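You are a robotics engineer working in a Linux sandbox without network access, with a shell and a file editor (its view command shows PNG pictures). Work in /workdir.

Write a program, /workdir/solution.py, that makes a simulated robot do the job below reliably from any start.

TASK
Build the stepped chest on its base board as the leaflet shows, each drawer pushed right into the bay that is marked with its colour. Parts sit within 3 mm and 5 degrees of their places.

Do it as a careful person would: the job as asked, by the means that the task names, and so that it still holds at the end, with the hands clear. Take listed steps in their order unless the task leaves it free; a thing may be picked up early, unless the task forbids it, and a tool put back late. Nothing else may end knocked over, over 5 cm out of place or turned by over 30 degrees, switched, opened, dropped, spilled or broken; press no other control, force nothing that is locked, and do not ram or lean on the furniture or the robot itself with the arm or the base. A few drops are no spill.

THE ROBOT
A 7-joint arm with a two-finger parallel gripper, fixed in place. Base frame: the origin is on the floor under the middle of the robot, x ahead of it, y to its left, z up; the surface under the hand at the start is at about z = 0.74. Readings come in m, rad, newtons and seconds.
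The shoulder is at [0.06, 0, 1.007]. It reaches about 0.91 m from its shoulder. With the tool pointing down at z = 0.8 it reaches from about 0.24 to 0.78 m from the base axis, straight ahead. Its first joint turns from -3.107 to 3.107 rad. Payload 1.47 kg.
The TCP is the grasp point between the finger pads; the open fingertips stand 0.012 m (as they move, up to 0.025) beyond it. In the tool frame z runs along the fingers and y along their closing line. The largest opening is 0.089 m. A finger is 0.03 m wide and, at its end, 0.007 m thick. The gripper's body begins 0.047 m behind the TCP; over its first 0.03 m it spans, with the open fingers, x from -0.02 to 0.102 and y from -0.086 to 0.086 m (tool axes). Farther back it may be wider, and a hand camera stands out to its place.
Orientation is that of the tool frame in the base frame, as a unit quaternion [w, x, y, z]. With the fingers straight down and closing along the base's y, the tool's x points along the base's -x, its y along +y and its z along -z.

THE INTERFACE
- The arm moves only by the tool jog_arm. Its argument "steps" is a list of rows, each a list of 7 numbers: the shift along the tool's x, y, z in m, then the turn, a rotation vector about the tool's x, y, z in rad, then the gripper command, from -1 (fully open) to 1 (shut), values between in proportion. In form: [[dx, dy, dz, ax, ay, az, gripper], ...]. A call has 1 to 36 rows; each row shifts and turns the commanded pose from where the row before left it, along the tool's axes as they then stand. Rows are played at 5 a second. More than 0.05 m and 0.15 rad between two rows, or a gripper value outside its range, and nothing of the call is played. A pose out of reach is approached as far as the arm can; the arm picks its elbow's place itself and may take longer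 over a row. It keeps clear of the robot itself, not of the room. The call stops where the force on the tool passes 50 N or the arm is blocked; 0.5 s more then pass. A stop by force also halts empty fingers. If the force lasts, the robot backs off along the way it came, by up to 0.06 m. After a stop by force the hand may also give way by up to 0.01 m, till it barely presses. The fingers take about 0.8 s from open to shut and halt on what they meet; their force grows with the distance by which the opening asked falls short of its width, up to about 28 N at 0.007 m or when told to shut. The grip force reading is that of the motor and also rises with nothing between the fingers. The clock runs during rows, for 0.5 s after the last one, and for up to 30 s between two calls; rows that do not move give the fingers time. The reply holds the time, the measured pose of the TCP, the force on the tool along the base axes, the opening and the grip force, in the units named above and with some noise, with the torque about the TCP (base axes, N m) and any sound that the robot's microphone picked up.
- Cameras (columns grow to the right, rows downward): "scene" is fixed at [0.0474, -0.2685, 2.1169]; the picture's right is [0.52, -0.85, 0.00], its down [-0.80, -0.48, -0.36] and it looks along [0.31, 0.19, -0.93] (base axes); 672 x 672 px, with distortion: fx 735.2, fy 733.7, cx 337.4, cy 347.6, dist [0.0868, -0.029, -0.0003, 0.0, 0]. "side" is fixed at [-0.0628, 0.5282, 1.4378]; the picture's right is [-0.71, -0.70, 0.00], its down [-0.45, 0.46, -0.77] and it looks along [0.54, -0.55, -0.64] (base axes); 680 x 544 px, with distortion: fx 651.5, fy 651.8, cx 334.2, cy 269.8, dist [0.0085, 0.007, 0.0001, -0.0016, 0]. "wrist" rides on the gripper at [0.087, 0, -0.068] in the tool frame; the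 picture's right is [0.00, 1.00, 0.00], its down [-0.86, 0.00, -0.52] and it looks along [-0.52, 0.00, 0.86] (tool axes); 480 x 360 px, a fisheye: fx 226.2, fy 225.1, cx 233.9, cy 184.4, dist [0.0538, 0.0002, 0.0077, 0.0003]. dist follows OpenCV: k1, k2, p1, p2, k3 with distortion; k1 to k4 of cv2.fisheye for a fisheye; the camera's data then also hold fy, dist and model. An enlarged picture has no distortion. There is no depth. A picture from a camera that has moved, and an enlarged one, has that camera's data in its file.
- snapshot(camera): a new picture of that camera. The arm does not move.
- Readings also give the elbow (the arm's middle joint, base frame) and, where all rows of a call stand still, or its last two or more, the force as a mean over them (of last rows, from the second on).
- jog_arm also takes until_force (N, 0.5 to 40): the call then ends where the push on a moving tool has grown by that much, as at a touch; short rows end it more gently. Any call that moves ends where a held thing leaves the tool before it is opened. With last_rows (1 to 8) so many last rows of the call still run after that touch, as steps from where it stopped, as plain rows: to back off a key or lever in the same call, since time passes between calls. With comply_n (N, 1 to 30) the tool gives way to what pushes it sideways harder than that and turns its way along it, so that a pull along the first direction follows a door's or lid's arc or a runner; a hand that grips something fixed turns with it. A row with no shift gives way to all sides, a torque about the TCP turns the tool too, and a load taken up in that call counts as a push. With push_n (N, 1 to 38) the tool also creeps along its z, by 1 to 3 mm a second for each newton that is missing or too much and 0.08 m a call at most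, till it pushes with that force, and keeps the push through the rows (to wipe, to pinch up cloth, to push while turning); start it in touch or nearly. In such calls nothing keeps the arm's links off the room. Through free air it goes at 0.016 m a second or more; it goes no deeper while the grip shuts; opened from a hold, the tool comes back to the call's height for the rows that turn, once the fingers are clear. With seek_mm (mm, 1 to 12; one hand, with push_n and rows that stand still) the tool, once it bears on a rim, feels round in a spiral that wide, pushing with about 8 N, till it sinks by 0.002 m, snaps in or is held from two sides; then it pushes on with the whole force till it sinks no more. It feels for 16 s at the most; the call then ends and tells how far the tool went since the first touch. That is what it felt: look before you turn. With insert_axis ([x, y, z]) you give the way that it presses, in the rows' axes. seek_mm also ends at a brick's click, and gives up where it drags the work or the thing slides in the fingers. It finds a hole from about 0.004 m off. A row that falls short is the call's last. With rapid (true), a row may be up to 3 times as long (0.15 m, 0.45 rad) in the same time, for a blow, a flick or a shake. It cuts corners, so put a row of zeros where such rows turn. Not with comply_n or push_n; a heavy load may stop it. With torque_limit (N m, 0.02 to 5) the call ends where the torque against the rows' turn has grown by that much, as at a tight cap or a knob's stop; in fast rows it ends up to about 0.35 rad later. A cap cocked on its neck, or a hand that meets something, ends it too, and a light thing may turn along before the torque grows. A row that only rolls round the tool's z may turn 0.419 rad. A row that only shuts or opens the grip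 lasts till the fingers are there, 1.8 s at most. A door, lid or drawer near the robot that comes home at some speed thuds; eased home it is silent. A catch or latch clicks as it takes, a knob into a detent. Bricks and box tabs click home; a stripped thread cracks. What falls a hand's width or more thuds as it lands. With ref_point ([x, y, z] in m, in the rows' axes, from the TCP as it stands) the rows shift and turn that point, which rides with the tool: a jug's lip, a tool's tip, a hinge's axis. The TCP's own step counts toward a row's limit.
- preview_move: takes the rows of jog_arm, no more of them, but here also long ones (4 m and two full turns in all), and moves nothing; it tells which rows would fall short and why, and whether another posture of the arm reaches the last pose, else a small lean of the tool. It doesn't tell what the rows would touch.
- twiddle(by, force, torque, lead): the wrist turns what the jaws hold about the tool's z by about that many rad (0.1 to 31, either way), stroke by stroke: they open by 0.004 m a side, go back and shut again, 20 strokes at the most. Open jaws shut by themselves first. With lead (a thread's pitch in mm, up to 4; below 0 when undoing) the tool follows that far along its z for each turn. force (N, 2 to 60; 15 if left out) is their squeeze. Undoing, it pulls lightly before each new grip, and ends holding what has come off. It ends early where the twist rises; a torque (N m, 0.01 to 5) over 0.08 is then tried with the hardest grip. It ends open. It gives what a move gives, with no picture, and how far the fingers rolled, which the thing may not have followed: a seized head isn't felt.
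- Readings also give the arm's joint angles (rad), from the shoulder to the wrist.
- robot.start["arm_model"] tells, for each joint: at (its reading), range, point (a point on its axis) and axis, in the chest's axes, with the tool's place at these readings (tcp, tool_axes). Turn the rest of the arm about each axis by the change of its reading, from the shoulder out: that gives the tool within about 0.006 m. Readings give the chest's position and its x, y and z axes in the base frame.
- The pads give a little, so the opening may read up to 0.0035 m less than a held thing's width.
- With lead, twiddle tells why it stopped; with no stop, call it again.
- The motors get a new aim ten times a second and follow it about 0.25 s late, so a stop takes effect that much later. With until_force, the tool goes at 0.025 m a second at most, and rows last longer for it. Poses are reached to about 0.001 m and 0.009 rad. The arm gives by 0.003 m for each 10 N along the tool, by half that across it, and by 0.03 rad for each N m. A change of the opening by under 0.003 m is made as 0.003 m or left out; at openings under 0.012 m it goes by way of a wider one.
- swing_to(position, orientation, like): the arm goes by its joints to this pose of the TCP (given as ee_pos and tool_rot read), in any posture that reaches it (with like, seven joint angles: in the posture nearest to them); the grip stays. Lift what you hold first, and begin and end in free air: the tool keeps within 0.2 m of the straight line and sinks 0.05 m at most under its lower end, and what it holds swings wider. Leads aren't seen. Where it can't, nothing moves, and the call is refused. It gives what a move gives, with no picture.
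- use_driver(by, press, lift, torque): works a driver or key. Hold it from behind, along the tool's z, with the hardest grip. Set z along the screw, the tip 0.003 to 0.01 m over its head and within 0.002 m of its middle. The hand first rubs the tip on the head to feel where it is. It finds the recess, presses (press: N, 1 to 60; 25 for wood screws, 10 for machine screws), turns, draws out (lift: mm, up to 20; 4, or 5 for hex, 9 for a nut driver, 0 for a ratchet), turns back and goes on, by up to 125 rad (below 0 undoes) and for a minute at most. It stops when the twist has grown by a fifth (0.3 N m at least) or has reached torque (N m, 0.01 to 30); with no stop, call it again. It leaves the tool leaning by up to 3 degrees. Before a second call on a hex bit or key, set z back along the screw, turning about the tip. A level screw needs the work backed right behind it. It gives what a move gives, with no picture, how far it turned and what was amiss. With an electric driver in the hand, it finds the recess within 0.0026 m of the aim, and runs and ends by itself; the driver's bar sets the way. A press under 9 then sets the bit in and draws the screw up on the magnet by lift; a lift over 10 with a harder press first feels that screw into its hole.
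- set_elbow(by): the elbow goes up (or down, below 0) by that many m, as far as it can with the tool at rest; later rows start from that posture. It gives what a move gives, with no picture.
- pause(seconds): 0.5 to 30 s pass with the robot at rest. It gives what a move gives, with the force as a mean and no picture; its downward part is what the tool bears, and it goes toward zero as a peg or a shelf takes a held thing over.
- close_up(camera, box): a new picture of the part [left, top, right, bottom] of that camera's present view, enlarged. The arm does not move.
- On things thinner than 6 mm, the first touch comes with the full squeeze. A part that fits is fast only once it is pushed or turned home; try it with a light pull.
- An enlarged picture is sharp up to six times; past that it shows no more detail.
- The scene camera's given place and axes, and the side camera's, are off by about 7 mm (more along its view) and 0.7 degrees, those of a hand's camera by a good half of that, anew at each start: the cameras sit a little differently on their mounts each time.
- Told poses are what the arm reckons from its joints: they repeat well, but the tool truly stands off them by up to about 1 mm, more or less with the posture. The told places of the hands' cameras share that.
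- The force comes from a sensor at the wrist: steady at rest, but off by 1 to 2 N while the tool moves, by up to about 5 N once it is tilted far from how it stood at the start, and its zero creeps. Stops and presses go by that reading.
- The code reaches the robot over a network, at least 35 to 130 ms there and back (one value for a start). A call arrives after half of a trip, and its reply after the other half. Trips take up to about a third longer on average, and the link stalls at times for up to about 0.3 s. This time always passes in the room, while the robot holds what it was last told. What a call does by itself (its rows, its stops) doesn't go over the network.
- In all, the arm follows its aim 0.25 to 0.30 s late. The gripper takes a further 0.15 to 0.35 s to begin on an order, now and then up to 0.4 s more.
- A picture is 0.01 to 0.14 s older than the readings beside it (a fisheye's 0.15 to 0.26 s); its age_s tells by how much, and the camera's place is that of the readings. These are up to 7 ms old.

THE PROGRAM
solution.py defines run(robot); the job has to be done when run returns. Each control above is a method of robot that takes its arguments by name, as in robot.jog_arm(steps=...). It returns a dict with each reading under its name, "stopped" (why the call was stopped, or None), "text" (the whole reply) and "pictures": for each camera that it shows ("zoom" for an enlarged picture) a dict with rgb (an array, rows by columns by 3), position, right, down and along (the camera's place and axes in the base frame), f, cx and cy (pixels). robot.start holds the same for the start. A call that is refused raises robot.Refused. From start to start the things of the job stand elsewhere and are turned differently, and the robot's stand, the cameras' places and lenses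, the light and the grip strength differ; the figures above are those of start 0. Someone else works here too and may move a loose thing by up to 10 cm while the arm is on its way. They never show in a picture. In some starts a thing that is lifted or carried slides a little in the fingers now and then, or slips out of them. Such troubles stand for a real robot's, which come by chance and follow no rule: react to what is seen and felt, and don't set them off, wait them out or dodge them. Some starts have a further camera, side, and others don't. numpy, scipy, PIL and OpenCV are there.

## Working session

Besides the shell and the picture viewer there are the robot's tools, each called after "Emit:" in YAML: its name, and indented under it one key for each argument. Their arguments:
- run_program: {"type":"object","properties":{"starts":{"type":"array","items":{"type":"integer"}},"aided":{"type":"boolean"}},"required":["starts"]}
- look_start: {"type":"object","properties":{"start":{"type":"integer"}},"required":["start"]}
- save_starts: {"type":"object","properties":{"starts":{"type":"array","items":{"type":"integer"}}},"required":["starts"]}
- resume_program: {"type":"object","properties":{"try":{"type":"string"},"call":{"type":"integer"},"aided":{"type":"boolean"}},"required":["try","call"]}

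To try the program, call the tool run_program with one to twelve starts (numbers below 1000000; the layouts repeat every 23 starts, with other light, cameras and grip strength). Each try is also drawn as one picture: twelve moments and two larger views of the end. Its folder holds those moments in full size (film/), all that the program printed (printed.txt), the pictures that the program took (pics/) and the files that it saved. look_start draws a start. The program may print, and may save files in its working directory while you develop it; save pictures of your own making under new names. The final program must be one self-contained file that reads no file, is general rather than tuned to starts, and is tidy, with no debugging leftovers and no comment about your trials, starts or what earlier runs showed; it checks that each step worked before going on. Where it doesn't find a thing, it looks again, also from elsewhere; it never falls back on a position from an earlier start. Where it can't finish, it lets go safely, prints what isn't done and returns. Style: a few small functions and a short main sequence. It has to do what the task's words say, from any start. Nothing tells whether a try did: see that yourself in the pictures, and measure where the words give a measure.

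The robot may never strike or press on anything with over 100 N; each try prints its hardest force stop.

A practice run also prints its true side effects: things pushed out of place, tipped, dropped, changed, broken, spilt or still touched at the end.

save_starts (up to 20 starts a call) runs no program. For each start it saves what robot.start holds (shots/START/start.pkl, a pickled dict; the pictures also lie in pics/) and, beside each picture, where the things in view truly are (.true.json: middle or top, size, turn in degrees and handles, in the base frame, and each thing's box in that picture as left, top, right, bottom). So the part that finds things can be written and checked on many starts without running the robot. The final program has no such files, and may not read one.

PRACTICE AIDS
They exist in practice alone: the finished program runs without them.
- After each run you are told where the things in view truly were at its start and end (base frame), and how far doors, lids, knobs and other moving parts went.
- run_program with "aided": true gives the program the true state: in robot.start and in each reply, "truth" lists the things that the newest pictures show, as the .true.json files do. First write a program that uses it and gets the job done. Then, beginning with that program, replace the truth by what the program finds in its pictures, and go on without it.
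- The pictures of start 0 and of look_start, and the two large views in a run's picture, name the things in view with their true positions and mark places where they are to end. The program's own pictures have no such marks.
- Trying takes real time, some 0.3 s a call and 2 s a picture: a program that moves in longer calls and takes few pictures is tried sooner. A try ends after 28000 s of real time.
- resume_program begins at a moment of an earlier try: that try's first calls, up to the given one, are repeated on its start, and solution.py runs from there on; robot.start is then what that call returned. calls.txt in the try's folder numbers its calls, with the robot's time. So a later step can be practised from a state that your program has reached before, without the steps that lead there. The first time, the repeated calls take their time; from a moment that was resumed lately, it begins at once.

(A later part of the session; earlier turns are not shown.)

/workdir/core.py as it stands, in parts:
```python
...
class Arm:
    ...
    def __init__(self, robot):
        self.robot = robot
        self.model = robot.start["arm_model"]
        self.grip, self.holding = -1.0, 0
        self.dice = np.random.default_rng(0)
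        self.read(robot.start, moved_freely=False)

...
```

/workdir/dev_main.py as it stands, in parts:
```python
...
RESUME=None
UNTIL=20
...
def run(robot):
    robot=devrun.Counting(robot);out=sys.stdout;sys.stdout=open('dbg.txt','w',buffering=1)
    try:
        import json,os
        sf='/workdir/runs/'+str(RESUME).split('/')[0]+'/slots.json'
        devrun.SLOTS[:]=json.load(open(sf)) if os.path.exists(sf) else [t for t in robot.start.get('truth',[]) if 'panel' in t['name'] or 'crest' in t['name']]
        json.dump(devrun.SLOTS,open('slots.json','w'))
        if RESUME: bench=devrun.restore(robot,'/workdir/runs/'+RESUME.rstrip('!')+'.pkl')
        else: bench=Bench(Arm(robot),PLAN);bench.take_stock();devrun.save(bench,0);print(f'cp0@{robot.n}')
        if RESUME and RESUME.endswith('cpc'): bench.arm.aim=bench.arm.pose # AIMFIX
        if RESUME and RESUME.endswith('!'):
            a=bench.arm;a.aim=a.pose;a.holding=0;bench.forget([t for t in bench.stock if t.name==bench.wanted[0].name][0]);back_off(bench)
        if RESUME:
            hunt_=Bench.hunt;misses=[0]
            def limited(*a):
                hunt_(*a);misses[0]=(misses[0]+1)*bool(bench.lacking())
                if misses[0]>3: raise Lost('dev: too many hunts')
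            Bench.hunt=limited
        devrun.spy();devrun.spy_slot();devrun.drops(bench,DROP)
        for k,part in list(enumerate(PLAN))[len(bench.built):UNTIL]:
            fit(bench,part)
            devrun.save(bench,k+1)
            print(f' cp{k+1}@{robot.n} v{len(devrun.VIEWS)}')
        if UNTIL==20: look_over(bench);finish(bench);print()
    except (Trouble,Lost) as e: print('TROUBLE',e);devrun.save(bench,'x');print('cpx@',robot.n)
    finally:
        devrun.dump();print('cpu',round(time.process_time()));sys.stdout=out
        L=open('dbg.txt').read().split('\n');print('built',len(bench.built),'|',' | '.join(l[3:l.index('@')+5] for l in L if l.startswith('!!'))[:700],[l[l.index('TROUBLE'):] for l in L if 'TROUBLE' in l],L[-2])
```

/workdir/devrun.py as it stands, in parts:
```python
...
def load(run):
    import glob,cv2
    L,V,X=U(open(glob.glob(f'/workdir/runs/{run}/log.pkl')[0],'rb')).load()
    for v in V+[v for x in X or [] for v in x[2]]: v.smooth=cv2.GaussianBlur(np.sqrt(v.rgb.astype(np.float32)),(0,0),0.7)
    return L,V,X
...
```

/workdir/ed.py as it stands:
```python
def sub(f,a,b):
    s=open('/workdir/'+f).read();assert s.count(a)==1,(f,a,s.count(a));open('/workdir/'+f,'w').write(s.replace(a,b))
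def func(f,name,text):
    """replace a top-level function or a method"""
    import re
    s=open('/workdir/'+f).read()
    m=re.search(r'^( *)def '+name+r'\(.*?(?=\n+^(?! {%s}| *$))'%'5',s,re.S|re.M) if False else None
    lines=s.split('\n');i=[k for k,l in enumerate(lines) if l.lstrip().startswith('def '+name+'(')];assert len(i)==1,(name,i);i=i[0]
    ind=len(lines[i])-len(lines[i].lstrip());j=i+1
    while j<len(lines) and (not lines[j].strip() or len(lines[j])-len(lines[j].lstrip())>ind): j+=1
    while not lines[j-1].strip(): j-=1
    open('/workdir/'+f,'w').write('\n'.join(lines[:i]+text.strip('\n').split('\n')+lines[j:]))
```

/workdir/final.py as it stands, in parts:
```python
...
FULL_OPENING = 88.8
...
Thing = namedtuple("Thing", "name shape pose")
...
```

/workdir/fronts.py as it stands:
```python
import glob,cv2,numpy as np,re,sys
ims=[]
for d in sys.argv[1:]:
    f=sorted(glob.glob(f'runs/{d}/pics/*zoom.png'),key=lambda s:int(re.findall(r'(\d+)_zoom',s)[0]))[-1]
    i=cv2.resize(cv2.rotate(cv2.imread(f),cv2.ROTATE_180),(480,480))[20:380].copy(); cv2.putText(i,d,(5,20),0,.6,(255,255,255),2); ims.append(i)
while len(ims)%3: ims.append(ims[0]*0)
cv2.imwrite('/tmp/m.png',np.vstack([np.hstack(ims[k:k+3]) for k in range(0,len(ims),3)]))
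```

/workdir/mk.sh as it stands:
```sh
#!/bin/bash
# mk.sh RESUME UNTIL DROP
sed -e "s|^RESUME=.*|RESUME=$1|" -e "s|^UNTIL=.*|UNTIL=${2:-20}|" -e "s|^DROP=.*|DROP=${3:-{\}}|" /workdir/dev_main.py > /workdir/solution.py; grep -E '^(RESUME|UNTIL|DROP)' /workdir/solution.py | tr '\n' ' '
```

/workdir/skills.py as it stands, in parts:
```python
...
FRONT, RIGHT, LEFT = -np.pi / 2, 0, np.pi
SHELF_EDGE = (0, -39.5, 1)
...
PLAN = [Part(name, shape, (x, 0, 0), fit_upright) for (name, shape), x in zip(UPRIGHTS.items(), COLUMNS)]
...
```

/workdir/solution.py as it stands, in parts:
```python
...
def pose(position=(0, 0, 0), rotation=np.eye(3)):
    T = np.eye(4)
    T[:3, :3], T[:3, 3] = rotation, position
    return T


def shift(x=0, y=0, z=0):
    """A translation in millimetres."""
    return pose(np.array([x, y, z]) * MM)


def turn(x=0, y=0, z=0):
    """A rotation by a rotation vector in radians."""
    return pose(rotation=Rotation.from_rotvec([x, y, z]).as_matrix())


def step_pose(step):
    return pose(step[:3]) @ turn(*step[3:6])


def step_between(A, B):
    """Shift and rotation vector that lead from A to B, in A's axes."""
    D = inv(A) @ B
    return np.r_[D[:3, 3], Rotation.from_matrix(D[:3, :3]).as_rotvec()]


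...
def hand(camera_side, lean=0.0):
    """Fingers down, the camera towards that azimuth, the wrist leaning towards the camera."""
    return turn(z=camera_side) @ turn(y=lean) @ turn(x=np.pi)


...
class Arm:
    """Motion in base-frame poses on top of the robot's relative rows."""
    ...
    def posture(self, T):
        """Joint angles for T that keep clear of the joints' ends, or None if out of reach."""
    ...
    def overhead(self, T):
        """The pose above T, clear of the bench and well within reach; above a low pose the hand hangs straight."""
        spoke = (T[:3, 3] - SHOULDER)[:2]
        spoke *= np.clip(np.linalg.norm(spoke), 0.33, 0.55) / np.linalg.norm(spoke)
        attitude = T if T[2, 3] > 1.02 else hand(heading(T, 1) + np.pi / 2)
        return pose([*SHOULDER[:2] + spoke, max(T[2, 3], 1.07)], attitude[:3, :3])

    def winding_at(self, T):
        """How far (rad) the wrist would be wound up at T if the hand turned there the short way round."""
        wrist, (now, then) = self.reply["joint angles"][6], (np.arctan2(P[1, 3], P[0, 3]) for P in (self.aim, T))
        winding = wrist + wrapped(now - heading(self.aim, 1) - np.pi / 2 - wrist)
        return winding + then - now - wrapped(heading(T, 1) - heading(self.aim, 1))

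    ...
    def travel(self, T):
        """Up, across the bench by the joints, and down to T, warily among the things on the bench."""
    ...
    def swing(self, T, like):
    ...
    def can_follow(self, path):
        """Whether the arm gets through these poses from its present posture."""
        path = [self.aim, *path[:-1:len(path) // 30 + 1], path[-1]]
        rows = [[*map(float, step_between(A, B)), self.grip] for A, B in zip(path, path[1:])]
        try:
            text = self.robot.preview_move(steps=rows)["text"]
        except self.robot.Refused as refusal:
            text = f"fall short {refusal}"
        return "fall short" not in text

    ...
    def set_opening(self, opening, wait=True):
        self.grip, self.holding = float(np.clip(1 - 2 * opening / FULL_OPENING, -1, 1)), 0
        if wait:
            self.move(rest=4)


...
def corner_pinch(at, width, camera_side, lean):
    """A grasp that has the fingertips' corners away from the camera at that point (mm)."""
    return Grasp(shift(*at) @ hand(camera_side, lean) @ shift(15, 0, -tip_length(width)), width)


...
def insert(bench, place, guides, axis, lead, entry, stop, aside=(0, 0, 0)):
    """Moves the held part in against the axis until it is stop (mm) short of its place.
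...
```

Emit:
run_program:
  starts: [71,52,30,32,34,36,38]

```text
start 71: the program ran to its end; ended at 1401 s after 757 calls; force stops 0; side effects: none; picture: runs/065_start71/film.png
truly, at the start (base frame, m): tall end upright middle [0.667, 0.249, 0.819], turned -71.0 degrees; tall inner upright middle [0.701, 0.153, 0.819], turned -71.0 degrees; medium upright middle [0.651, 0.294, 0.797], turned -71.0 degrees; short upright middle [0.683, 0.202, 0.775], turned -71.0 degrees; tall back panel middle [0.621, -0.237, 0.807], turned -85.0 degrees; medium back panel middle [0.615, -0.168, 0.787], turned -85.0 degrees; short back panel middle [0.628, -0.307, 0.775], turned -85.0 degrees; wide top board middle [0.323, 0.389, 0.764], turned -90.0 degrees; narrow top board middle [0.323, 0.285, 0.764], turned -90.0 degrees; narrow top board middle [0.324, 0.192, 0.764], turned -90.0 degrees; crest strip middle [0.634, -0.377, 0.77], turned -85.0 degrees; blue chest drawer middle [0.498, -0.231, 0.758], turned -109.0 degrees; shelf board middle [0.438, 0.476, 0.763], turned -65.0 degrees; blue chest drawer middle [0.355, -0.119, 0.758], turned -124.0 degrees; shelf board middle [0.474, 0.399, 0.763], turned -65.0 degrees; blue chest drawer middle [0.363, -0.325, 0.758], turned 57.0 degrees
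truly, at the end (base frame, m): tall end upright middle [0.516, 0.156, 0.819], turned -90.0 degrees; tall inner upright middle [0.516, 0.097, 0.819], turned -90.0 degrees; medium upright middle [0.516, 0.04, 0.797], turned -90.0 degrees; short upright middle [0.516, -0.015, 0.775], turned -90.0 degrees; tall back panel middle [0.553, 0.127, 0.821], turned -90.0 degrees; medium back panel middle [0.553, 0.07, 0.799], turned -90.0 degrees; short back panel middle [0.553, 0.013, 0.777], turned -90.0 degrees; wide top board middle [0.516, 0.127, 0.888], turned -90.0 degrees; narrow top board middle [0.515, 0.008, 0.8], turned -90.0 degrees; narrow top board middle [0.516, 0.065, 0.844], turned -90.0 degrees; crest strip middle [0.545, 0.127, 0.9], turned -90.0 degrees; blue chest drawer middle [0.505, 0.127, 0.82], turned -90.0 degrees; shelf board middle [0.511, 0.127, 0.843], turned -90.0 degrees; blue chest drawer middle [0.505, 0.127, 0.864], turned -90.0 degrees; shelf board middle [0.511, 0.071, 0.799], turned -90.0 degrees; blue chest drawer middle [0.505, 0.127, 0.776], turned -90.0 degrees

start 52: the program ran to its end; ended at 1418 s after 730 calls; force stops 0; side effects: none; picture: runs/065_start52/film.png
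truly, at the start (base frame, m): tall end upright middle [0.665, 0.326, 0.819], turned -88.0 degrees; tall inner upright middle [0.669, 0.224, 0.819], turned -88.0 degrees; medium upright middle [0.663, 0.374, 0.797], turned -88.0 degrees; short upright middle [0.667, 0.276, 0.775], turned -88.0 degrees; tall back panel middle [0.656, -0.316, 0.807], turned -94.0 degrees; medium back panel middle [0.661, -0.246, 0.787], turned -94.0 degrees; short back panel middle [0.652, -0.386, 0.775], turned -94.0 degrees; wide top board middle [0.408, 0.421, 0.764], turned -88.0 degrees; narrow top board middle [0.411, 0.318, 0.764], turned -88.0 degrees; narrow top board middle [0.415, 0.225, 0.764], turned -88.0 degrees; crest strip middle [0.647, -0.456, 0.77], turned -94.0 degrees; blue chest drawer middle [0.542, -0.318, 0.758], turned -90.0 degrees; shelf board middle [0.518, 0.378, 0.763], turned -80.0 degrees; blue chest drawer middle [0.411, -0.175, 0.758], turned 135.0 degrees; shelf board middle [0.533, 0.294, 0.763], turned -80.0 degrees; blue chest drawer middle [0.445, -0.474, 0.758], turned 18.0 degrees
truly, at the end (base frame, m): tall end upright middle [0.566, 0.056, 0.819], turned -90.0 degrees; tall inner upright middle [0.566, -0.003, 0.819], turned -90.0 degrees; medium upright middle [0.566, -0.06, 0.797], turned -90.0 degrees; short upright middle [0.565, -0.115, 0.775], turned -90.0 degrees; tall back panel middle [0.603, 0.028, 0.821], turned -90.0 degrees; medium back panel middle [0.603, -0.029, 0.799], turned -90.0 degrees; short back panel middle [0.603, -0.086, 0.777], turned -91.0 degrees; wide top board middle [0.566, 0.028, 0.888], turned -90.0 degrees; narrow top board middle [0.566, -0.035, 0.844], turned -91.0 degrees; narrow top board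 middle [0.566, -0.092, 0.8], turned -90.0 degrees; crest strip middle [0.594, 0.028, 0.9], turned -90.0 degrees; blue chest drawer middle [0.555, 0.028, 0.776], turned -90.0 degrees; shelf board middle [0.562, 0.028, 0.843], turned -90.0 degrees; blue chest drawer middle [0.555, 0.028, 0.864], turned -90.0 degrees; shelf board middle [0.561, 0.027, 0.799], turned -90.0 degrees; blue chest drawer middle [0.555, 0.028, 0.82], turned -90.0 degrees

start 30: the program ran to its end; ended at 1316 s after 742 calls; force stops 0; side effects: none; picture: runs/065_start30/film.png
truly, at the start (base frame, m): tall end upright middle [0.759, 0.162, 0.819], turned -80.0 degrees; tall inner upright middle [0.778, 0.062, 0.819], turned -80.0 degrees; medium upright middle [0.751, 0.209, 0.797], turned -80.0 degrees; short upright middle [0.768, 0.113, 0.775], turned -80.0 degrees; tall back panel middle [0.652, -0.364, 0.807], turned -94.0 degrees; medium back panel middle [0.657, -0.294, 0.787], turned -94.0 degrees; short back panel middle [0.648, -0.434, 0.775], turned -94.0 degrees; wide top board middle [0.389, 0.229, 0.764], turned -86.0 degrees; narrow top board middle [0.397, 0.126, 0.764], turned -86.0 degrees; narrow top board middle [0.403, 0.034, 0.764], turned -86.0 degrees; crest strip middle [0.643, -0.504, 0.77], turned -94.0 degrees; blue chest drawer middle [0.539, -0.386, 0.758], turned -85.0 degrees; shelf board middle [0.583, 0.288, 0.763], turned -75.0 degrees; blue chest drawer middle [0.43, -0.258, 0.758], turned -88.0 degrees; shelf board middle [0.605, 0.206, 0.763], turned -75.0 degrees; blue chest drawer middle [0.395, -0.493, 0.758], turned 158.0 degrees
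truly, at the end (base frame, m): tall end upright middle [0.566, 0.006, 0.819], turned -90.0 degrees; tall inner upright middle [0.566, -0.054, 0.819], turned -90.0 degrees; medium upright middle [0.566, -0.111, 0.797], turned -90.0 degrees; short upright middle [0.566, -0.166, 0.775], turned -90.0 degrees; tall back panel middle [0.603, -0.023, 0.821], turned -90.0 degrees; medium back panel middle [0.603, -0.08, 0.799], turned -90.0 degrees; short back panel middle [0.603, -0.138, 0.777], turned 90.0 degrees; wide top board middle [0.566, -0.023, 0.888], turned -90.0 degrees; narrow top board middle [0.567, -0.086, 0.844], turned -90.0 degrees; narrow top board middle [0.566, -0.142, 0.8], turned -90.0 degrees; crest strip middle [0.594, -0.023, 0.9], turned -90.0 degrees; blue chest drawer middle [0.555, -0.023, 0.776], turned -90.0 degrees; shelf board middle [0.561, -0.08, 0.799], turned -90.0 degrees; blue chest drawer middle [0.555, -0.023, 0.864], turned -90.0 degrees; shelf board middle [0.561, -0.023, 0.799], turned -90.0 degrees; blue chest drawer middle [0.555, -0.023, 0.82], turned -90.0 degrees

start 32: the program ran to its end; ended at 1170 s after 612 calls; force stops 0; side effects: none; picture: runs/065_start32/film.png
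truly, at the start (base frame, m): tall end upright middle [0.718, 0.119, 0.819], turned -68.0 degrees; tall inner upright middle [0.756, 0.024, 0.819], turned -68.0 degrees; medium upright middle [0.7, 0.163, 0.797], turned -68.0 degrees; short upright middle [0.737, 0.072, 0.775], turned -68.0 degrees; tall back panel middle [0.6, -0.383, 0.807], turned -86.0 degrees; medium back panel middle [0.596, -0.314, 0.787], turned -86.0 degrees; short back panel middle [0.605, -0.453, 0.775], turned -86.0 degrees; wide top board middle [0.358, 0.309, 0.764], turned -93.0 degrees; narrow top board middle [0.353, 0.206, 0.764], turned -93.0 degrees; narrow top board middle [0.349, 0.113, 0.764], turned -93.0 degrees; crest strip middle [0.61, -0.523, 0.77], turned -86.0 degrees; blue chest drawer middle [0.492, -0.354, 0.758], turned -89.0 degrees; shelf board middle [0.477, 0.262, 0.763], turned -60.0 degrees; blue chest drawer middle [0.387, -0.235, 0.758], turned -101.0 degrees; shelf board middle [0.52, 0.189, 0.763], turned -60.0 degrees; blue chest drawer middle [0.41, -0.489, 0.758], turned -87.0 degrees
truly, at the end (base frame, m): tall end upright middle [0.516, 0.005, 0.819], turned -90.0 degrees; tall inner upright middle [0.516, -0.054, 0.819], turned -90.0 degrees; medium upright middle [0.516, -0.111, 0.797], turned -90.0 degrees; short upright middle [0.516, -0.166, 0.775], turned -90.0 degrees; tall back panel middle [0.553, -0.023, 0.821], turned -90.0 degrees; medium back panel middle [0.553, -0.08, 0.799], turned -89.0 degrees; short back panel middle [0.553, -0.138, 0.777], turned -90.0 degrees; wide top board middle [0.516, -0.024, 0.888], turned -90.0 degrees; narrow top board middle [0.516, -0.143, 0.8], turned -90.0 degrees; narrow top board middle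 [0.516, -0.086, 0.844], turned -90.0 degrees; crest strip middle [0.544, -0.024, 0.9], turned -90.0 degrees; blue chest drawer middle [0.505, -0.023, 0.776], turned -90.0 degrees; shelf board middle [0.511, -0.081, 0.799], turned -90.0 degrees; blue chest drawer middle [0.504, -0.024, 0.82], turned -90.0 degrees; shelf board middle [0.511, -0.023, 0.799], turned -89.0 degrees; blue chest drawer middle [0.505, -0.023, 0.864], turned -90.0 degrees

start 34: the program ran to its end; ended at 1440 s after 746 calls; force stops 0; side effects: none; picture: runs/065_start34/film.png
truly, at the start (base frame, m): tall end upright middle [0.669, 0.181, 0.819], turned -96.0 degrees; tall inner upright middle [0.658, 0.08, 0.819], turned -96.0 degrees; medium upright middle [0.674, 0.229, 0.797], turned -96.0 degrees; short upright middle [0.663, 0.132, 0.775], turned -96.0 degrees; tall back panel middle [0.632, -0.372, 0.807], turned -85.0 degrees; medium back panel middle [0.625, -0.302, 0.787], turned -85.0 degrees; short back panel middle [0.638, -0.442, 0.775], turned -85.0 degrees; wide top board middle [0.368, 0.327, 0.764], turned -98.0 degrees; narrow top board middle [0.354, 0.224, 0.764], turned -98.0 degrees; narrow top board middle [0.342, 0.132, 0.764], turned -98.0 degrees; crest strip middle [0.645, -0.512, 0.77], turned -85.0 degrees; blue chest drawer middle [0.531, -0.364, 0.758], turned -95.0 degrees; shelf board middle [0.479, 0.346, 0.763], turned -86.0 degrees; blue chest drawer middle [0.385, -0.284, 0.758], turned -68.0 degrees; shelf board middle [0.484, 0.261, 0.763], turned -86.0 degrees; blue chest drawer middle [0.354, -0.455, 0.758], turned -112.0 degrees
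truly, at the end (base frame, m): tall end upright middle [0.516, 0.006, 0.819], turned -90.0 degrees; tall inner upright middle [0.516, -0.053, 0.819], turned -90.0 degrees; medium upright middle [0.516, -0.11, 0.797], turned -90.0 degrees; short upright middle [0.516, -0.165, 0.775], turned -90.0 degrees; tall back panel middle [0.553, -0.022, 0.821], turned -90.0 degrees; medium back panel middle [0.553, -0.079, 0.799], turned -90.0 degrees; short back panel middle [0.553, -0.136, 0.777], turned 90.0 degrees; wide top board middle [0.516, -0.022, 0.888], turned -90.0 degrees; narrow top board middle [0.516, -0.142, 0.8], turned -90.0 degrees; narrow top board middle [0.516, -0.085, 0.844], turned -91.0 degrees; crest strip middle [0.545, -0.023, 0.9], turned -90.0 degrees; blue chest drawer middle [0.505, -0.023, 0.776], turned -90.0 degrees; shelf board middle [0.512, -0.022, 0.843], turned -90.0 degrees; blue chest drawer middle [0.505, -0.022, 0.82], turned -90.0 degrees; shelf board middle [0.51, -0.023, 0.799], turned -90.0 degrees; blue chest drawer middle [0.504, -0.022, 0.864], turned -90.0 degrees

start 36: the program ran to its end; ended at 1429 s after 771 calls; force stops 0; side effects: none; picture: runs/065_start36/film.png
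truly, at the start (base frame, m): tall end upright middle [0.72, 0.221, 0.819], turned -74.0 degrees; tall inner upright middle [0.748, 0.123, 0.819], turned -74.0 degrees; medium upright middle [0.707, 0.267, 0.797], turned -74.0 degrees; short upright middle [0.734, 0.173, 0.775], turned -74.0 degrees; tall back panel middle [0.691, -0.315, 0.807], turned -86.0 degrees; medium back panel middle [0.686, -0.246, 0.787], turned -86.0 degrees; short back panel middle [0.696, -0.385, 0.775], turned -86.0 degrees; wide top board middle [0.41, 0.351, 0.764], turned -96.0 degrees; narrow top board middle [0.4, 0.248, 0.764], turned -96.0 degrees; narrow top board middle [0.39, 0.156, 0.764], turned -96.0 degrees; crest strip middle [0.701, -0.455, 0.77], turned -86.0 degrees; blue chest drawer middle [0.585, -0.312, 0.758], turned -81.0 degrees; shelf board middle [0.548, 0.331, 0.763], turned -93.0 degrees; blue chest drawer middle [0.421, -0.166, 0.758], turned -115.0 degrees; shelf board middle [0.544, 0.246, 0.763], turned -93.0 degrees; blue chest drawer middle [0.466, -0.427, 0.758], turned -76.0 degrees
truly, at the end (base frame, m): tall end upright middle [0.566, 0.055, 0.819], turned -90.0 degrees; tall inner upright middle [0.566, -0.004, 0.819], turned -90.0 degrees; medium upright middle [0.566, -0.06, 0.797], turned -90.0 degrees; short upright middle [0.566, -0.116, 0.775], turned -90.0 degrees; tall back panel middle [0.603, 0.027, 0.821], turned 90.0 degrees; medium back panel middle [0.603, -0.03, 0.799], turned -90.0 degrees; short back panel middle [0.603, -0.087, 0.777], turned 90.0 degrees; wide top board middle [0.566, 0.027, 0.888], turned -90.0 degrees; narrow top board middle [0.566, -0.092, 0.8], turned -90.0 degrees; narrow top board middle [0.567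, -0.036, 0.844], turned -91.0 degrees; crest strip middle [0.594, 0.027, 0.9], turned -90.0 degrees; blue chest drawer middle [0.555, 0.027, 0.82], turned -90.0 degrees; shelf board middle [0.562, -0.03, 0.799], turned -90.0 degrees; blue chest drawer middle [0.555, 0.027, 0.776], turned -90.0 degrees; shelf board middle [0.561, 0.027, 0.799], turned -90.0 degrees; blue chest drawer middle [0.555, 0.027, 0.864], turned -90.0 degrees

start 38: the program ran to its end; ended at 1124 s after 606 calls; force stops 0; side effects: none; picture: runs/065_start38/film.png
truly, at the start (base frame, m): tall end upright middle [0.6, 0.242, 0.819], turned -74.0 degrees; tall inner upright middle [0.629, 0.144, 0.819], turned -74.0 degrees; medium upright middle [0.587, 0.288, 0.797], turned -74.0 degrees; short upright middle [0.614, 0.194, 0.775], turned -74.0 degrees; tall back panel middle [0.575, -0.384, 0.807], turned -90.0 degrees; medium back panel middle [0.575, -0.314, 0.787], turned -90.0 degrees; short back panel middle [0.575, -0.454, 0.775], turned -90.0 degrees; wide top board middle [0.301, 0.212, 0.764], turned -90.0 degrees; narrow top board middle [0.302, 0.109, 0.764], turned -90.0 degrees; narrow top board middle [0.302, 0.016, 0.764], turned -90.0 degrees; crest strip middle [0.575, -0.524, 0.77], turned -90.0 degrees; blue chest drawer middle [0.451, -0.371, 0.758], turned -92.0 degrees; shelf board middle [0.458, 0.301, 0.763], turned -93.0 degrees; blue chest drawer middle [0.32, -0.283, 0.758], turned -99.0 degrees; shelf board middle [0.453, 0.216, 0.763], turned -93.0 degrees; blue chest drawer middle [0.35, -0.446, 0.758], turned -83.0 degrees
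truly, at the end (base frame, m): tall end upright middle [0.466, 0.006, 0.819], turned -90.0 degrees; tall inner upright middle [0.466, -0.053, 0.819], turned -90.0 degrees; medium upright middle [0.466, -0.11, 0.797], turned -90.0 degrees; short upright middle [0.466, -0.165, 0.775], turned -90.0 degrees; tall back panel middle [0.503, -0.022, 0.821], turned -90.0 degrees; medium back panel middle [0.503, -0.079, 0.799], turned -90.0 degrees; short back panel middle [0.503, -0.137, 0.777], turned -90.0 degrees; wide top board middle [0.466, -0.022, 0.888], turned -90.0 degrees; narrow top board middle [0.466, -0.142, 0.8], turned -91.0 degrees; narrow top board middle [0.466, -0.085, 0.844], turned -91.0 degrees; crest strip middle [0.495, -0.022, 0.9], turned -90.0 degrees; blue chest drawer middle [0.455, -0.023, 0.776], turned -90.0 degrees; shelf board middle [0.461, -0.08, 0.799], turned -90.0 degrees; blue chest drawer middle [0.455, -0.023, 0.82], turned -90.0 degrees; shelf board middle [0.461, -0.023, 0.799], turned -90.0 degrees; blue chest drawer middle [0.455, -0.023, 0.864], turned -90.0 degrees
Stopped: the arm did not arrive (out of reach).
Not done: the last check of the drawers
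```

```bash
cd /workdir && python3 fronts.py 065_start71 065_start52 065_start30 065_start32 065_start34 065_start36 065_start38; cat runs/065_start*/printed.txt | head
```

```text
Stopped: the arm did not arrive (out of reach).
Not done: the last check of the drawers
```

View /tmp/fronts064.png

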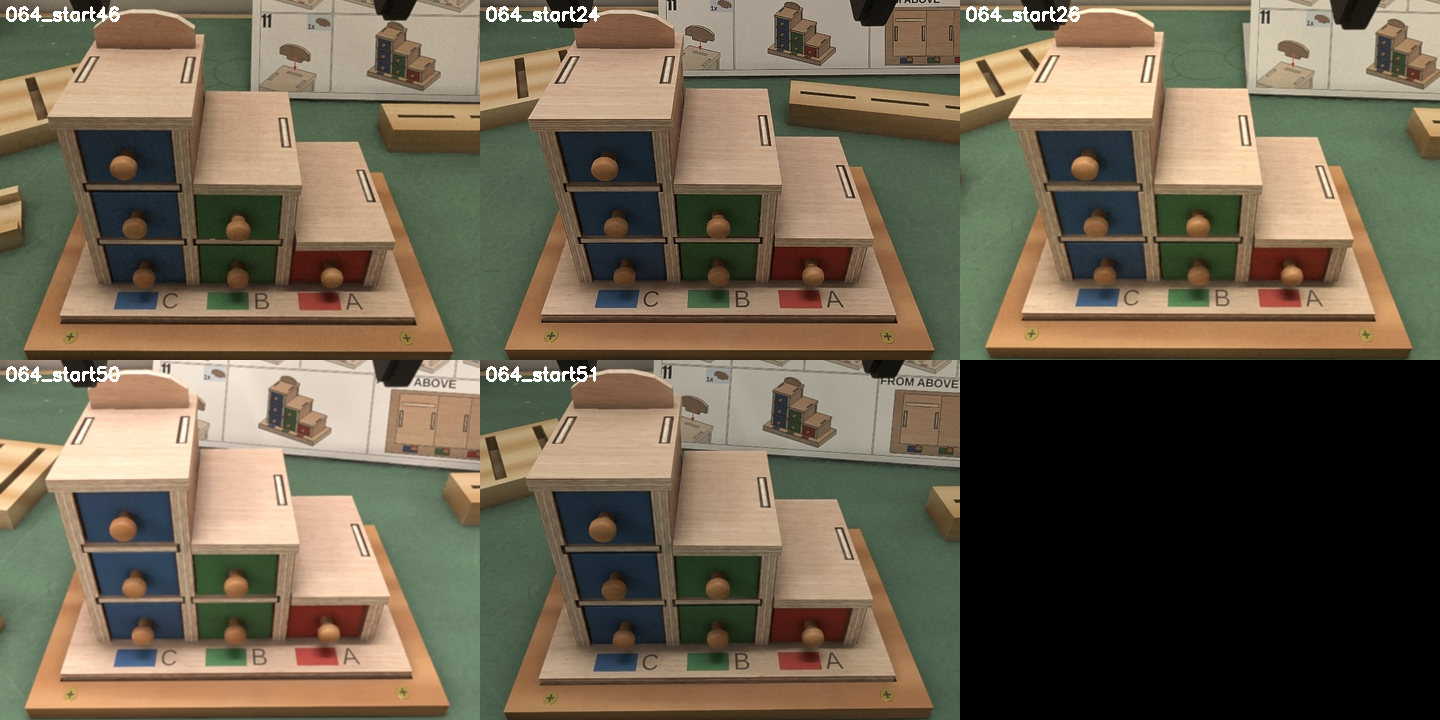

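View /tmp/m.png

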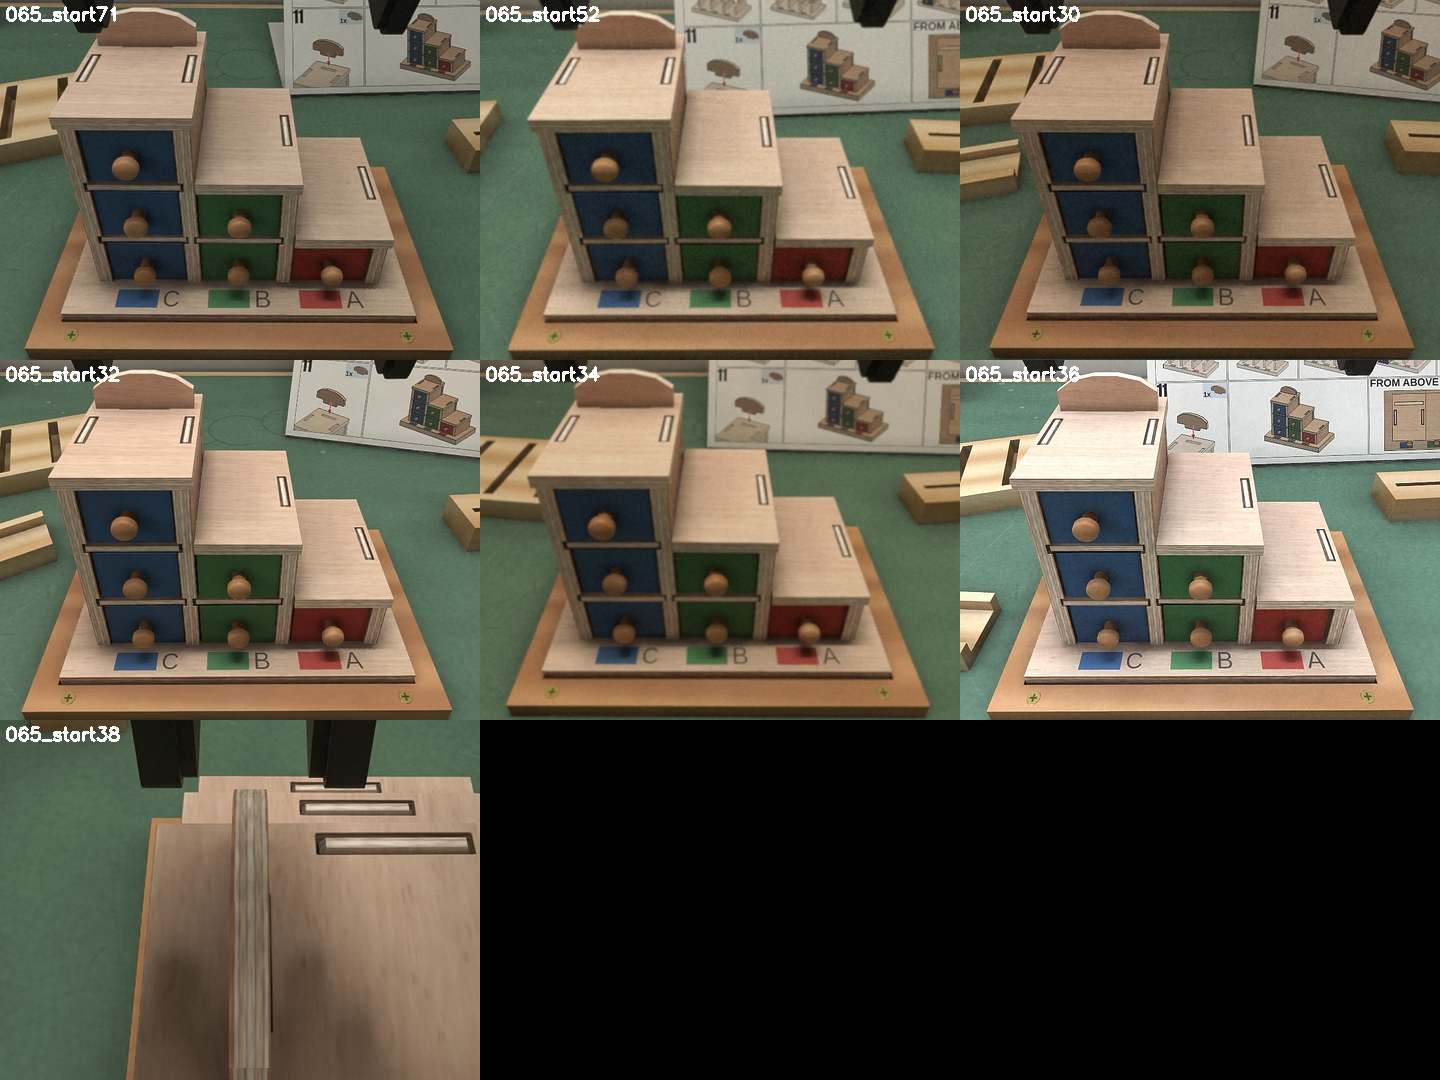

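```bash
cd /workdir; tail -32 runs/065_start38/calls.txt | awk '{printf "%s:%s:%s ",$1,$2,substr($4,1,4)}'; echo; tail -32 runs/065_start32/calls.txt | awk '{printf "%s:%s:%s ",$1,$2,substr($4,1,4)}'
```

```text
575:1063.0:jog_ 576:1063.1:clos 577:1065.9:jog_ 578:1072.5:swin 579:1074.7:jog_ 580:1079.3:jog_ 581:1079.4:clos 582:1080.5:jog_ 583:1082.5:jog_ 584:1084.5:jog_ 585:1086.3:jog_ 586:1086.5:prev 587:1094.2:jog_ 588:1095.0:jog_ 589:1095.1:clos 590:1095.2:clos 591:1096.3:jog_ 592:1097.6:jog_ 593:1098.8:jog_ 594:1098.9:clos 595:1100.9:jog_ 596:1102.3:jog_ 597:1104.5:jog_ 598:1106.5:jog_ 599:1106.5:clos 600:1108.1:jog_ 601:1113.1:swin 602:1114.9:jog_ 603:1117.7:jog_ 604:1119.9:jog_ 605:1123.3:swin 606:1124.5:jog_ 
581:1098.5:jog_ 582:1103.7:jog_ 583:1104.5:jog_ 584:1105.9:jog_ 585:1109.1:jog_ 586:1110.6:jog_ 587:1112.8:jog_ 588:1115.3:jog_ 589:1116.2:swin 590:1118.0:jog_ 591:1121.5:jog_ 592:1122.3:jog_ 593:1123.7:jog_ 594:1126.9:jog_ 595:1128.4:jog_ 596:1130.6:jog_ 597:1133.8:jog_ 598:1135.5:swin 599:1137.9:jog_ 600:1143.1:jog_ 601:1144.0:jog_ 602:1145.4:jog_ 603:1148.4:jog_ 604:1149.8:jog_ 605:1152.1:jog_ 606:1154.7:jog_ 607:1161.3:swin 608:1163.5:jog_ 609:1163.6:clos 610:1165.8:jog_ 611:1169.2:swin 612:1170.4:jog_ 
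```

View /workdir/runs/065_start38/film.png

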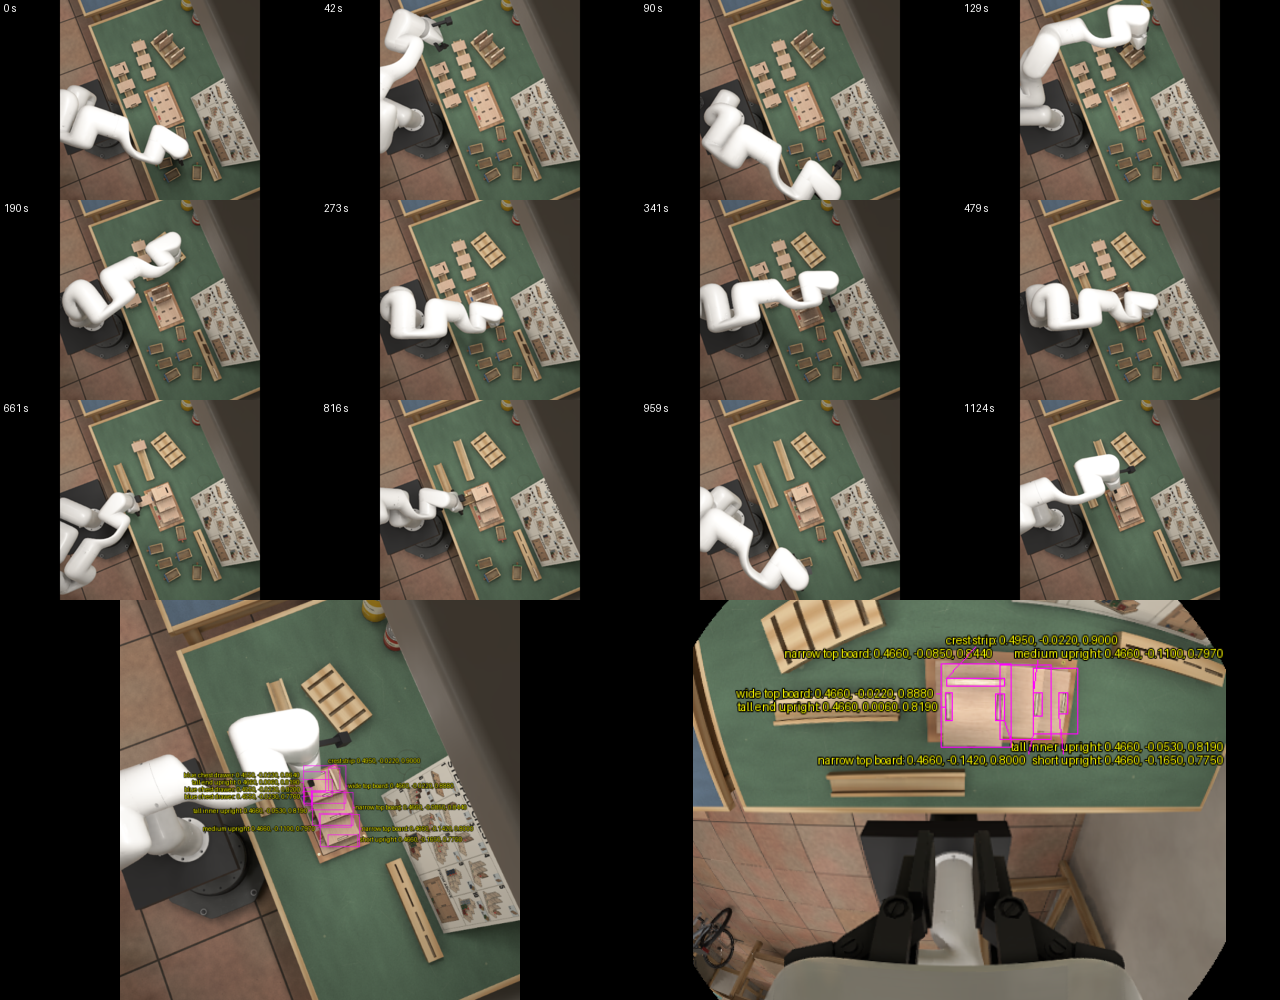

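```bash
cd /workdir && cat > probe1.py <<'EOF'
import sys
sys.path.insert(0,'/workdir')
from skills import *
np.set_printoptions(precision=2,suppress=True)
def run(robot):
    arm=Arm(robot)
    def pv(path):
        path=[arm.aim,*path];rows=[[*map(float,step_between(A,B)),arm.grip] for A,B in zip(path,path[1:])]
        t=robot.preview_move(steps=rows)['text'];return 'ok' if 'fall short' not in t else t[t.index('('):][:75]
    for by in (-0.079,-0.13,-0.03,0.07):
        chest=pose([0.466,by,0.758])@turn(z=-np.pi/2)
        for part in PLAN[10:13]:
            for lean in (0.33,0.25):
                T=shift(-30)@chest@shift(*part.place)@corner_pinch(SHELF_EDGE,20,FRONT,lean).pose
                like,above=arm.posture(T),arm.overhead(T)
                ok=arm.swing(above,like);q=np.array(arm.reply['joint angles'])
                r=pv([above@step_pose(step_between(above,T)*s) for s in np.linspace(0.1,1,10)])
                if r!='ok' or by==-0.079: print(by,part.place[::2],lean,ok,'like',like,'q',q,r)
    chest=pose([0.466,-0.079,0.758])@turn(z=-np.pi/2)
    T=shift(-30)@chest@shift(*PLAN[10].place)@corner_pinch(SHELF_EDGE,20,FRONT,0.33).pose
    arm.travel(pose([0.5,-0.02,1.07])@hand(FRONT*2+np.pi/2))
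    try: arm.set_opening(20,wait=False);arm.travel(T);print('real ok')
    except Trouble as e: print('real',e,arm.reply['text'][:300])
    print(np.array(arm.reply['joint angles']),(arm.pose-T)[:3,3]*1e3)
EOF
cp probe1.py solution.py
```

```text
(no output)
```

Emit:
run_program:
  starts: [38]
  aided: true

```text
start 38: the program ran to its end; ended at 86 s after 53 calls; force stops 0; side effects: none; picture: runs/066_start38/film.png
truly, at the start (base frame, m): tall end upright middle [0.6, 0.242, 0.819], turned -74.0 degrees; tall inner upright middle [0.629, 0.144, 0.819], turned -74.0 degrees; medium upright middle [0.587, 0.288, 0.797], turned -74.0 degrees; short upright middle [0.614, 0.194, 0.775], turned -74.0 degrees; tall back panel middle [0.575, -0.384, 0.807], turned -90.0 degrees; medium back panel middle [0.575, -0.314, 0.787], turned -90.0 degrees; short back panel middle [0.575, -0.454, 0.775], turned -90.0 degrees; wide top board middle [0.301, 0.212, 0.764], turned -90.0 degrees; narrow top board middle [0.302, 0.109, 0.764], turned -90.0 degrees; narrow top board middle [0.302, 0.016, 0.764], turned -90.0 degrees; crest strip middle [0.575, -0.524, 0.77], turned -90.0 degrees; blue chest drawer middle [0.451, -0.371, 0.758], turned -92.0 degrees; shelf board middle [0.458, 0.301, 0.763], turned -93.0 degrees; blue chest drawer middle [0.32, -0.283, 0.758], turned -99.0 degrees; shelf board middle [0.453, 0.216, 0.763], turned -93.0 degrees; blue chest drawer middle [0.35, -0.446, 0.758], turned -83.0 degrees
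truly, at the end (base frame, m): tall end upright middle [0.6, 0.242, 0.819], turned -74.0 degrees; tall inner upright middle [0.629, 0.144, 0.819], turned -74.0 degrees; medium upright middle [0.587, 0.288, 0.797], turned -74.0 degrees; short upright middle [0.614, 0.194, 0.775], turned -74.0 degrees; tall back panel middle [0.575, -0.384, 0.807], turned -90.0 degrees; medium back panel middle [0.575, -0.314, 0.787], turned -90.0 degrees; short back panel middle [0.575, -0.454, 0.775], turned -90.0 degrees; wide top board middle [0.301, 0.212, 0.764], turned -90.0 degrees; narrow top board middle [0.302, 0.109, 0.764], turned -90.0 degrees; narrow top board middle [0.302, 0.016, 0.764], turned -90.0 degrees; crest strip middle [0.575, -0.524, 0.77], turned -90.0 degrees; blue chest drawer middle [0.451, -0.371, 0.758], turned -92.0 degrees; shelf board middle [0.458, 0.301, 0.763], turned -93.0 degrees; blue chest drawer middle [0.32, -0.283, 0.758], turned -99.0 degrees; shelf board middle [0.453, 0.216, 0.763], turned -93.0 degrees; blue chest drawer middle [0.35, -0.446, 0.758], turned -83.0 degrees
-0.079 (-57, 38) 0.33 True like [ 0.92 -1.01 -1.33  2.93 -1.5   0.83 -2.29] q [ 0.78 -0.66 -0.6   2.2  -0.35  1.51 -2.84] ok
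-0.079 (-57, 38) 0.25 True like [ 1.01 -1.05 -1.33  2.88 -1.4   0.96 -2.32] q [ 0.92 -0.72 -0.68  2.2  -0.43  1.55 -2.76] ok
-0.079 (-57, 82) 0.33 True like [-1.11 -1.26  1.15  2.91  1.38  1.17  2.16] q [-1.49 -1.03  0.82  2.15  0.69  1.77  2.33] ok
-0.079 (-57, 82) 0.25 True like [ 1.05 -1.31 -1.18  2.84 -1.31  1.25 -2.34] q [ 1.27 -0.95 -0.81  2.16 -0.64  1.72 -2.52] ok
-0.079 (0, 38) 0.33 True like [-1.16 -0.6   1.11  2.91  1.33  0.56  1.91] q [-1.19 -0.7   0.66  2.2   0.41  1.54  2.46] ok
-0.079 (0, 38) 0.25 True like [-1.42 -0.97  1.31  2.84  1.4   0.98  1.92] q [-1.8  -1.15  0.82  2.13  0.78  1.88  2.05] ok
real ok
[ 0.47 -0.46 -0.84  3.   -1.01  0.26 -2.55] [0.09 0.1  0.22]
```

```bash
cd /workdir && cp fallback_065.py solution.py
```

```text
(no output)
```

```bash
cd /workdir && python3 - <<'EOF'
import pickle,glob
s=pickle.load(open(glob.glob('/workdir/shots/*/start.pkl')[0],'rb'));print(s['arm_model']['range'])
from ed import *
sub('dev_main.py','''        if RESUME and RESUME.endswith('!'):''','''        if RESUME and UNTIL==21:
            a=bench.arm;a.aim=a.pose;a.grip=1-2*a.opening/FULL_OPENING;bench.stock=[];bench.wanted=[]
            bench.built=[Thing(p.name,p.shape,bench.chest@shift(*p.place)) for p in PLAN]
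        if RESUME and RESUME.endswith('!'):''')
sub('dev_main.py','if UNTIL==20:','if UNTIL>=20:')
EOF
./mk.sh None 0
```

```text
[[-3.05433, 3.05433], [-2.02458, 2.05949], [-3.05433, 3.05433], [-0.05236, 3.15905], [-3.05433, 3.05433], [-1.65806, 3.10669], [-3.05433, 3.05433]]
RESUME=None UNTIL=0 DROP={} 
```

Emit:
run_program:
  starts: [38]
  aided: true

```text
start 38: the program ran to its end; ended at 89 s after 46 calls; force stops 0; side effects: none; picture: runs/067_start38/film.png
truly, at the start (base frame, m): tall end upright middle [0.6, 0.242, 0.819], turned -74.0 degrees; tall inner upright middle [0.629, 0.144, 0.819], turned -74.0 degrees; medium upright middle [0.587, 0.288, 0.797], turned -74.0 degrees; short upright middle [0.614, 0.194, 0.775], turned -74.0 degrees; tall back panel middle [0.575, -0.384, 0.807], turned -90.0 degrees; medium back panel middle [0.575, -0.314, 0.787], turned -90.0 degrees; short back panel middle [0.575, -0.454, 0.775], turned -90.0 degrees; wide top board middle [0.301, 0.212, 0.764], turned -90.0 degrees; narrow top board middle [0.302, 0.109, 0.764], turned -90.0 degrees; narrow top board middle [0.302, 0.016, 0.764], turned -90.0 degrees; crest strip middle [0.575, -0.524, 0.77], turned -90.0 degrees; blue chest drawer middle [0.451, -0.371, 0.758], turned -92.0 degrees; shelf board middle [0.458, 0.301, 0.763], turned -93.0 degrees; blue chest drawer middle [0.32, -0.283, 0.758], turned -99.0 degrees; shelf board middle [0.453, 0.216, 0.763], turned -93.0 degrees; blue chest drawer middle [0.35, -0.446, 0.758], turned -83.0 degrees
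truly, at the end (base frame, m): tall end upright middle [0.6, 0.242, 0.819], turned -74.0 degrees; tall inner upright middle [0.629, 0.144, 0.819], turned -74.0 degrees; medium upright middle [0.587, 0.288, 0.797], turned -74.0 degrees; short upright middle [0.614, 0.194, 0.775], turned -74.0 degrees; tall back panel middle [0.575, -0.384, 0.807], turned -90.0 degrees; medium back panel middle [0.575, -0.314, 0.787], turned -90.0 degrees; short back panel middle [0.575, -0.454, 0.775], turned -90.0 degrees; wide top board middle [0.301, 0.212, 0.764], turned -90.0 degrees; narrow top board middle [0.302, 0.109, 0.764], turned -90.0 degrees; narrow top board middle [0.302, 0.016, 0.764], turned -90.0 degrees; crest strip middle [0.575, -0.524, 0.77], turned -90.0 degrees; blue chest drawer middle [0.451, -0.371, 0.758], turned -92.0 degrees; shelf board middle [0.458, 0.301, 0.763], turned -93.0 degrees; blue chest drawer middle [0.32, -0.283, 0.758], turned -99.0 degrees; shelf board middle [0.453, 0.216, 0.763], turned -93.0 degrees; blue chest drawer middle [0.35, -0.446, 0.758], turned -83.0 degrees
built 0 |  [] cpu 22
```

```bash
cd /workdir && ./mk.sh "'067_start38/cp0'" 21
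```

```text
RESUME='067_start38/cp0' UNTIL=21 DROP={} 
```

Emit:
resume_program:
  try: "065_start38"
  call: 599

```text
start 38: the program ran to its end; ended at 1139 s after 13 calls; force stops 0; side effects: none; picture: runs/068_start38/film.png
truly, at the start (base frame, m): tall end upright middle [0.6, 0.242, 0.819], turned -74.0 degrees; tall inner upright middle [0.629, 0.144, 0.819], turned -74.0 degrees; medium upright middle [0.587, 0.288, 0.797], turned -74.0 degrees; short upright middle [0.614, 0.194, 0.775], turned -74.0 degrees; tall back panel middle [0.575, -0.384, 0.807], turned -90.0 degrees; medium back panel middle [0.575, -0.314, 0.787], turned -90.0 degrees; short back panel middle [0.575, -0.454, 0.775], turned -90.0 degrees; wide top board middle [0.301, 0.212, 0.764], turned -90.0 degrees; narrow top board middle [0.302, 0.109, 0.764], turned -90.0 degrees; narrow top board middle [0.302, 0.016, 0.764], turned -90.0 degrees; crest strip middle [0.575, -0.524, 0.77], turned -90.0 degrees; blue chest drawer middle [0.451, -0.371, 0.758], turned -92.0 degrees; shelf board middle [0.458, 0.301, 0.763], turned -93.0 degrees; blue chest drawer middle [0.32, -0.283, 0.758], turned -99.0 degrees; shelf board middle [0.453, 0.216, 0.763], turned -93.0 degrees; blue chest drawer middle [0.35, -0.446, 0.758], turned -83.0 degrees
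truly, at the end (base frame, m): tall end upright middle [0.466, 0.006, 0.819], turned -90.0 degrees; tall inner upright middle [0.466, -0.053, 0.819], turned -90.0 degrees; medium upright middle [0.466, -0.11, 0.797], turned -90.0 degrees; short upright middle [0.466, -0.165, 0.775], turned -90.0 degrees; tall back panel middle [0.503, -0.022, 0.821], turned -90.0 degrees; medium back panel middle [0.503, -0.079, 0.799], turned -90.0 degrees; short back panel middle [0.503, -0.137, 0.777], turned -90.0 degrees; wide top board middle [0.466, -0.022, 0.888], turned -90.0 degrees; narrow top board middle [0.466, -0.142, 0.8], turned -91.0 degrees; narrow top board middle [0.466, -0.085, 0.844], turned -91.0 degrees; crest strip middle [0.495, -0.022, 0.9], turned -90.0 degrees; blue chest drawer middle [0.455, -0.023, 0.776], turned -90.0 degrees; shelf board middle [0.461, -0.08, 0.799], turned -90.0 degrees; blue chest drawer middle [0.455, -0.023, 0.82], turned -90.0 degrees; shelf board middle [0.461, -0.023, 0.799], turned -90.0 degrees; blue chest drawer middle [0.455, -0.023, 0.864], turned -90.0 degrees
built 20 |  ['TROUBLE the arm did not arrive (out of reach)'] cpu 1
```

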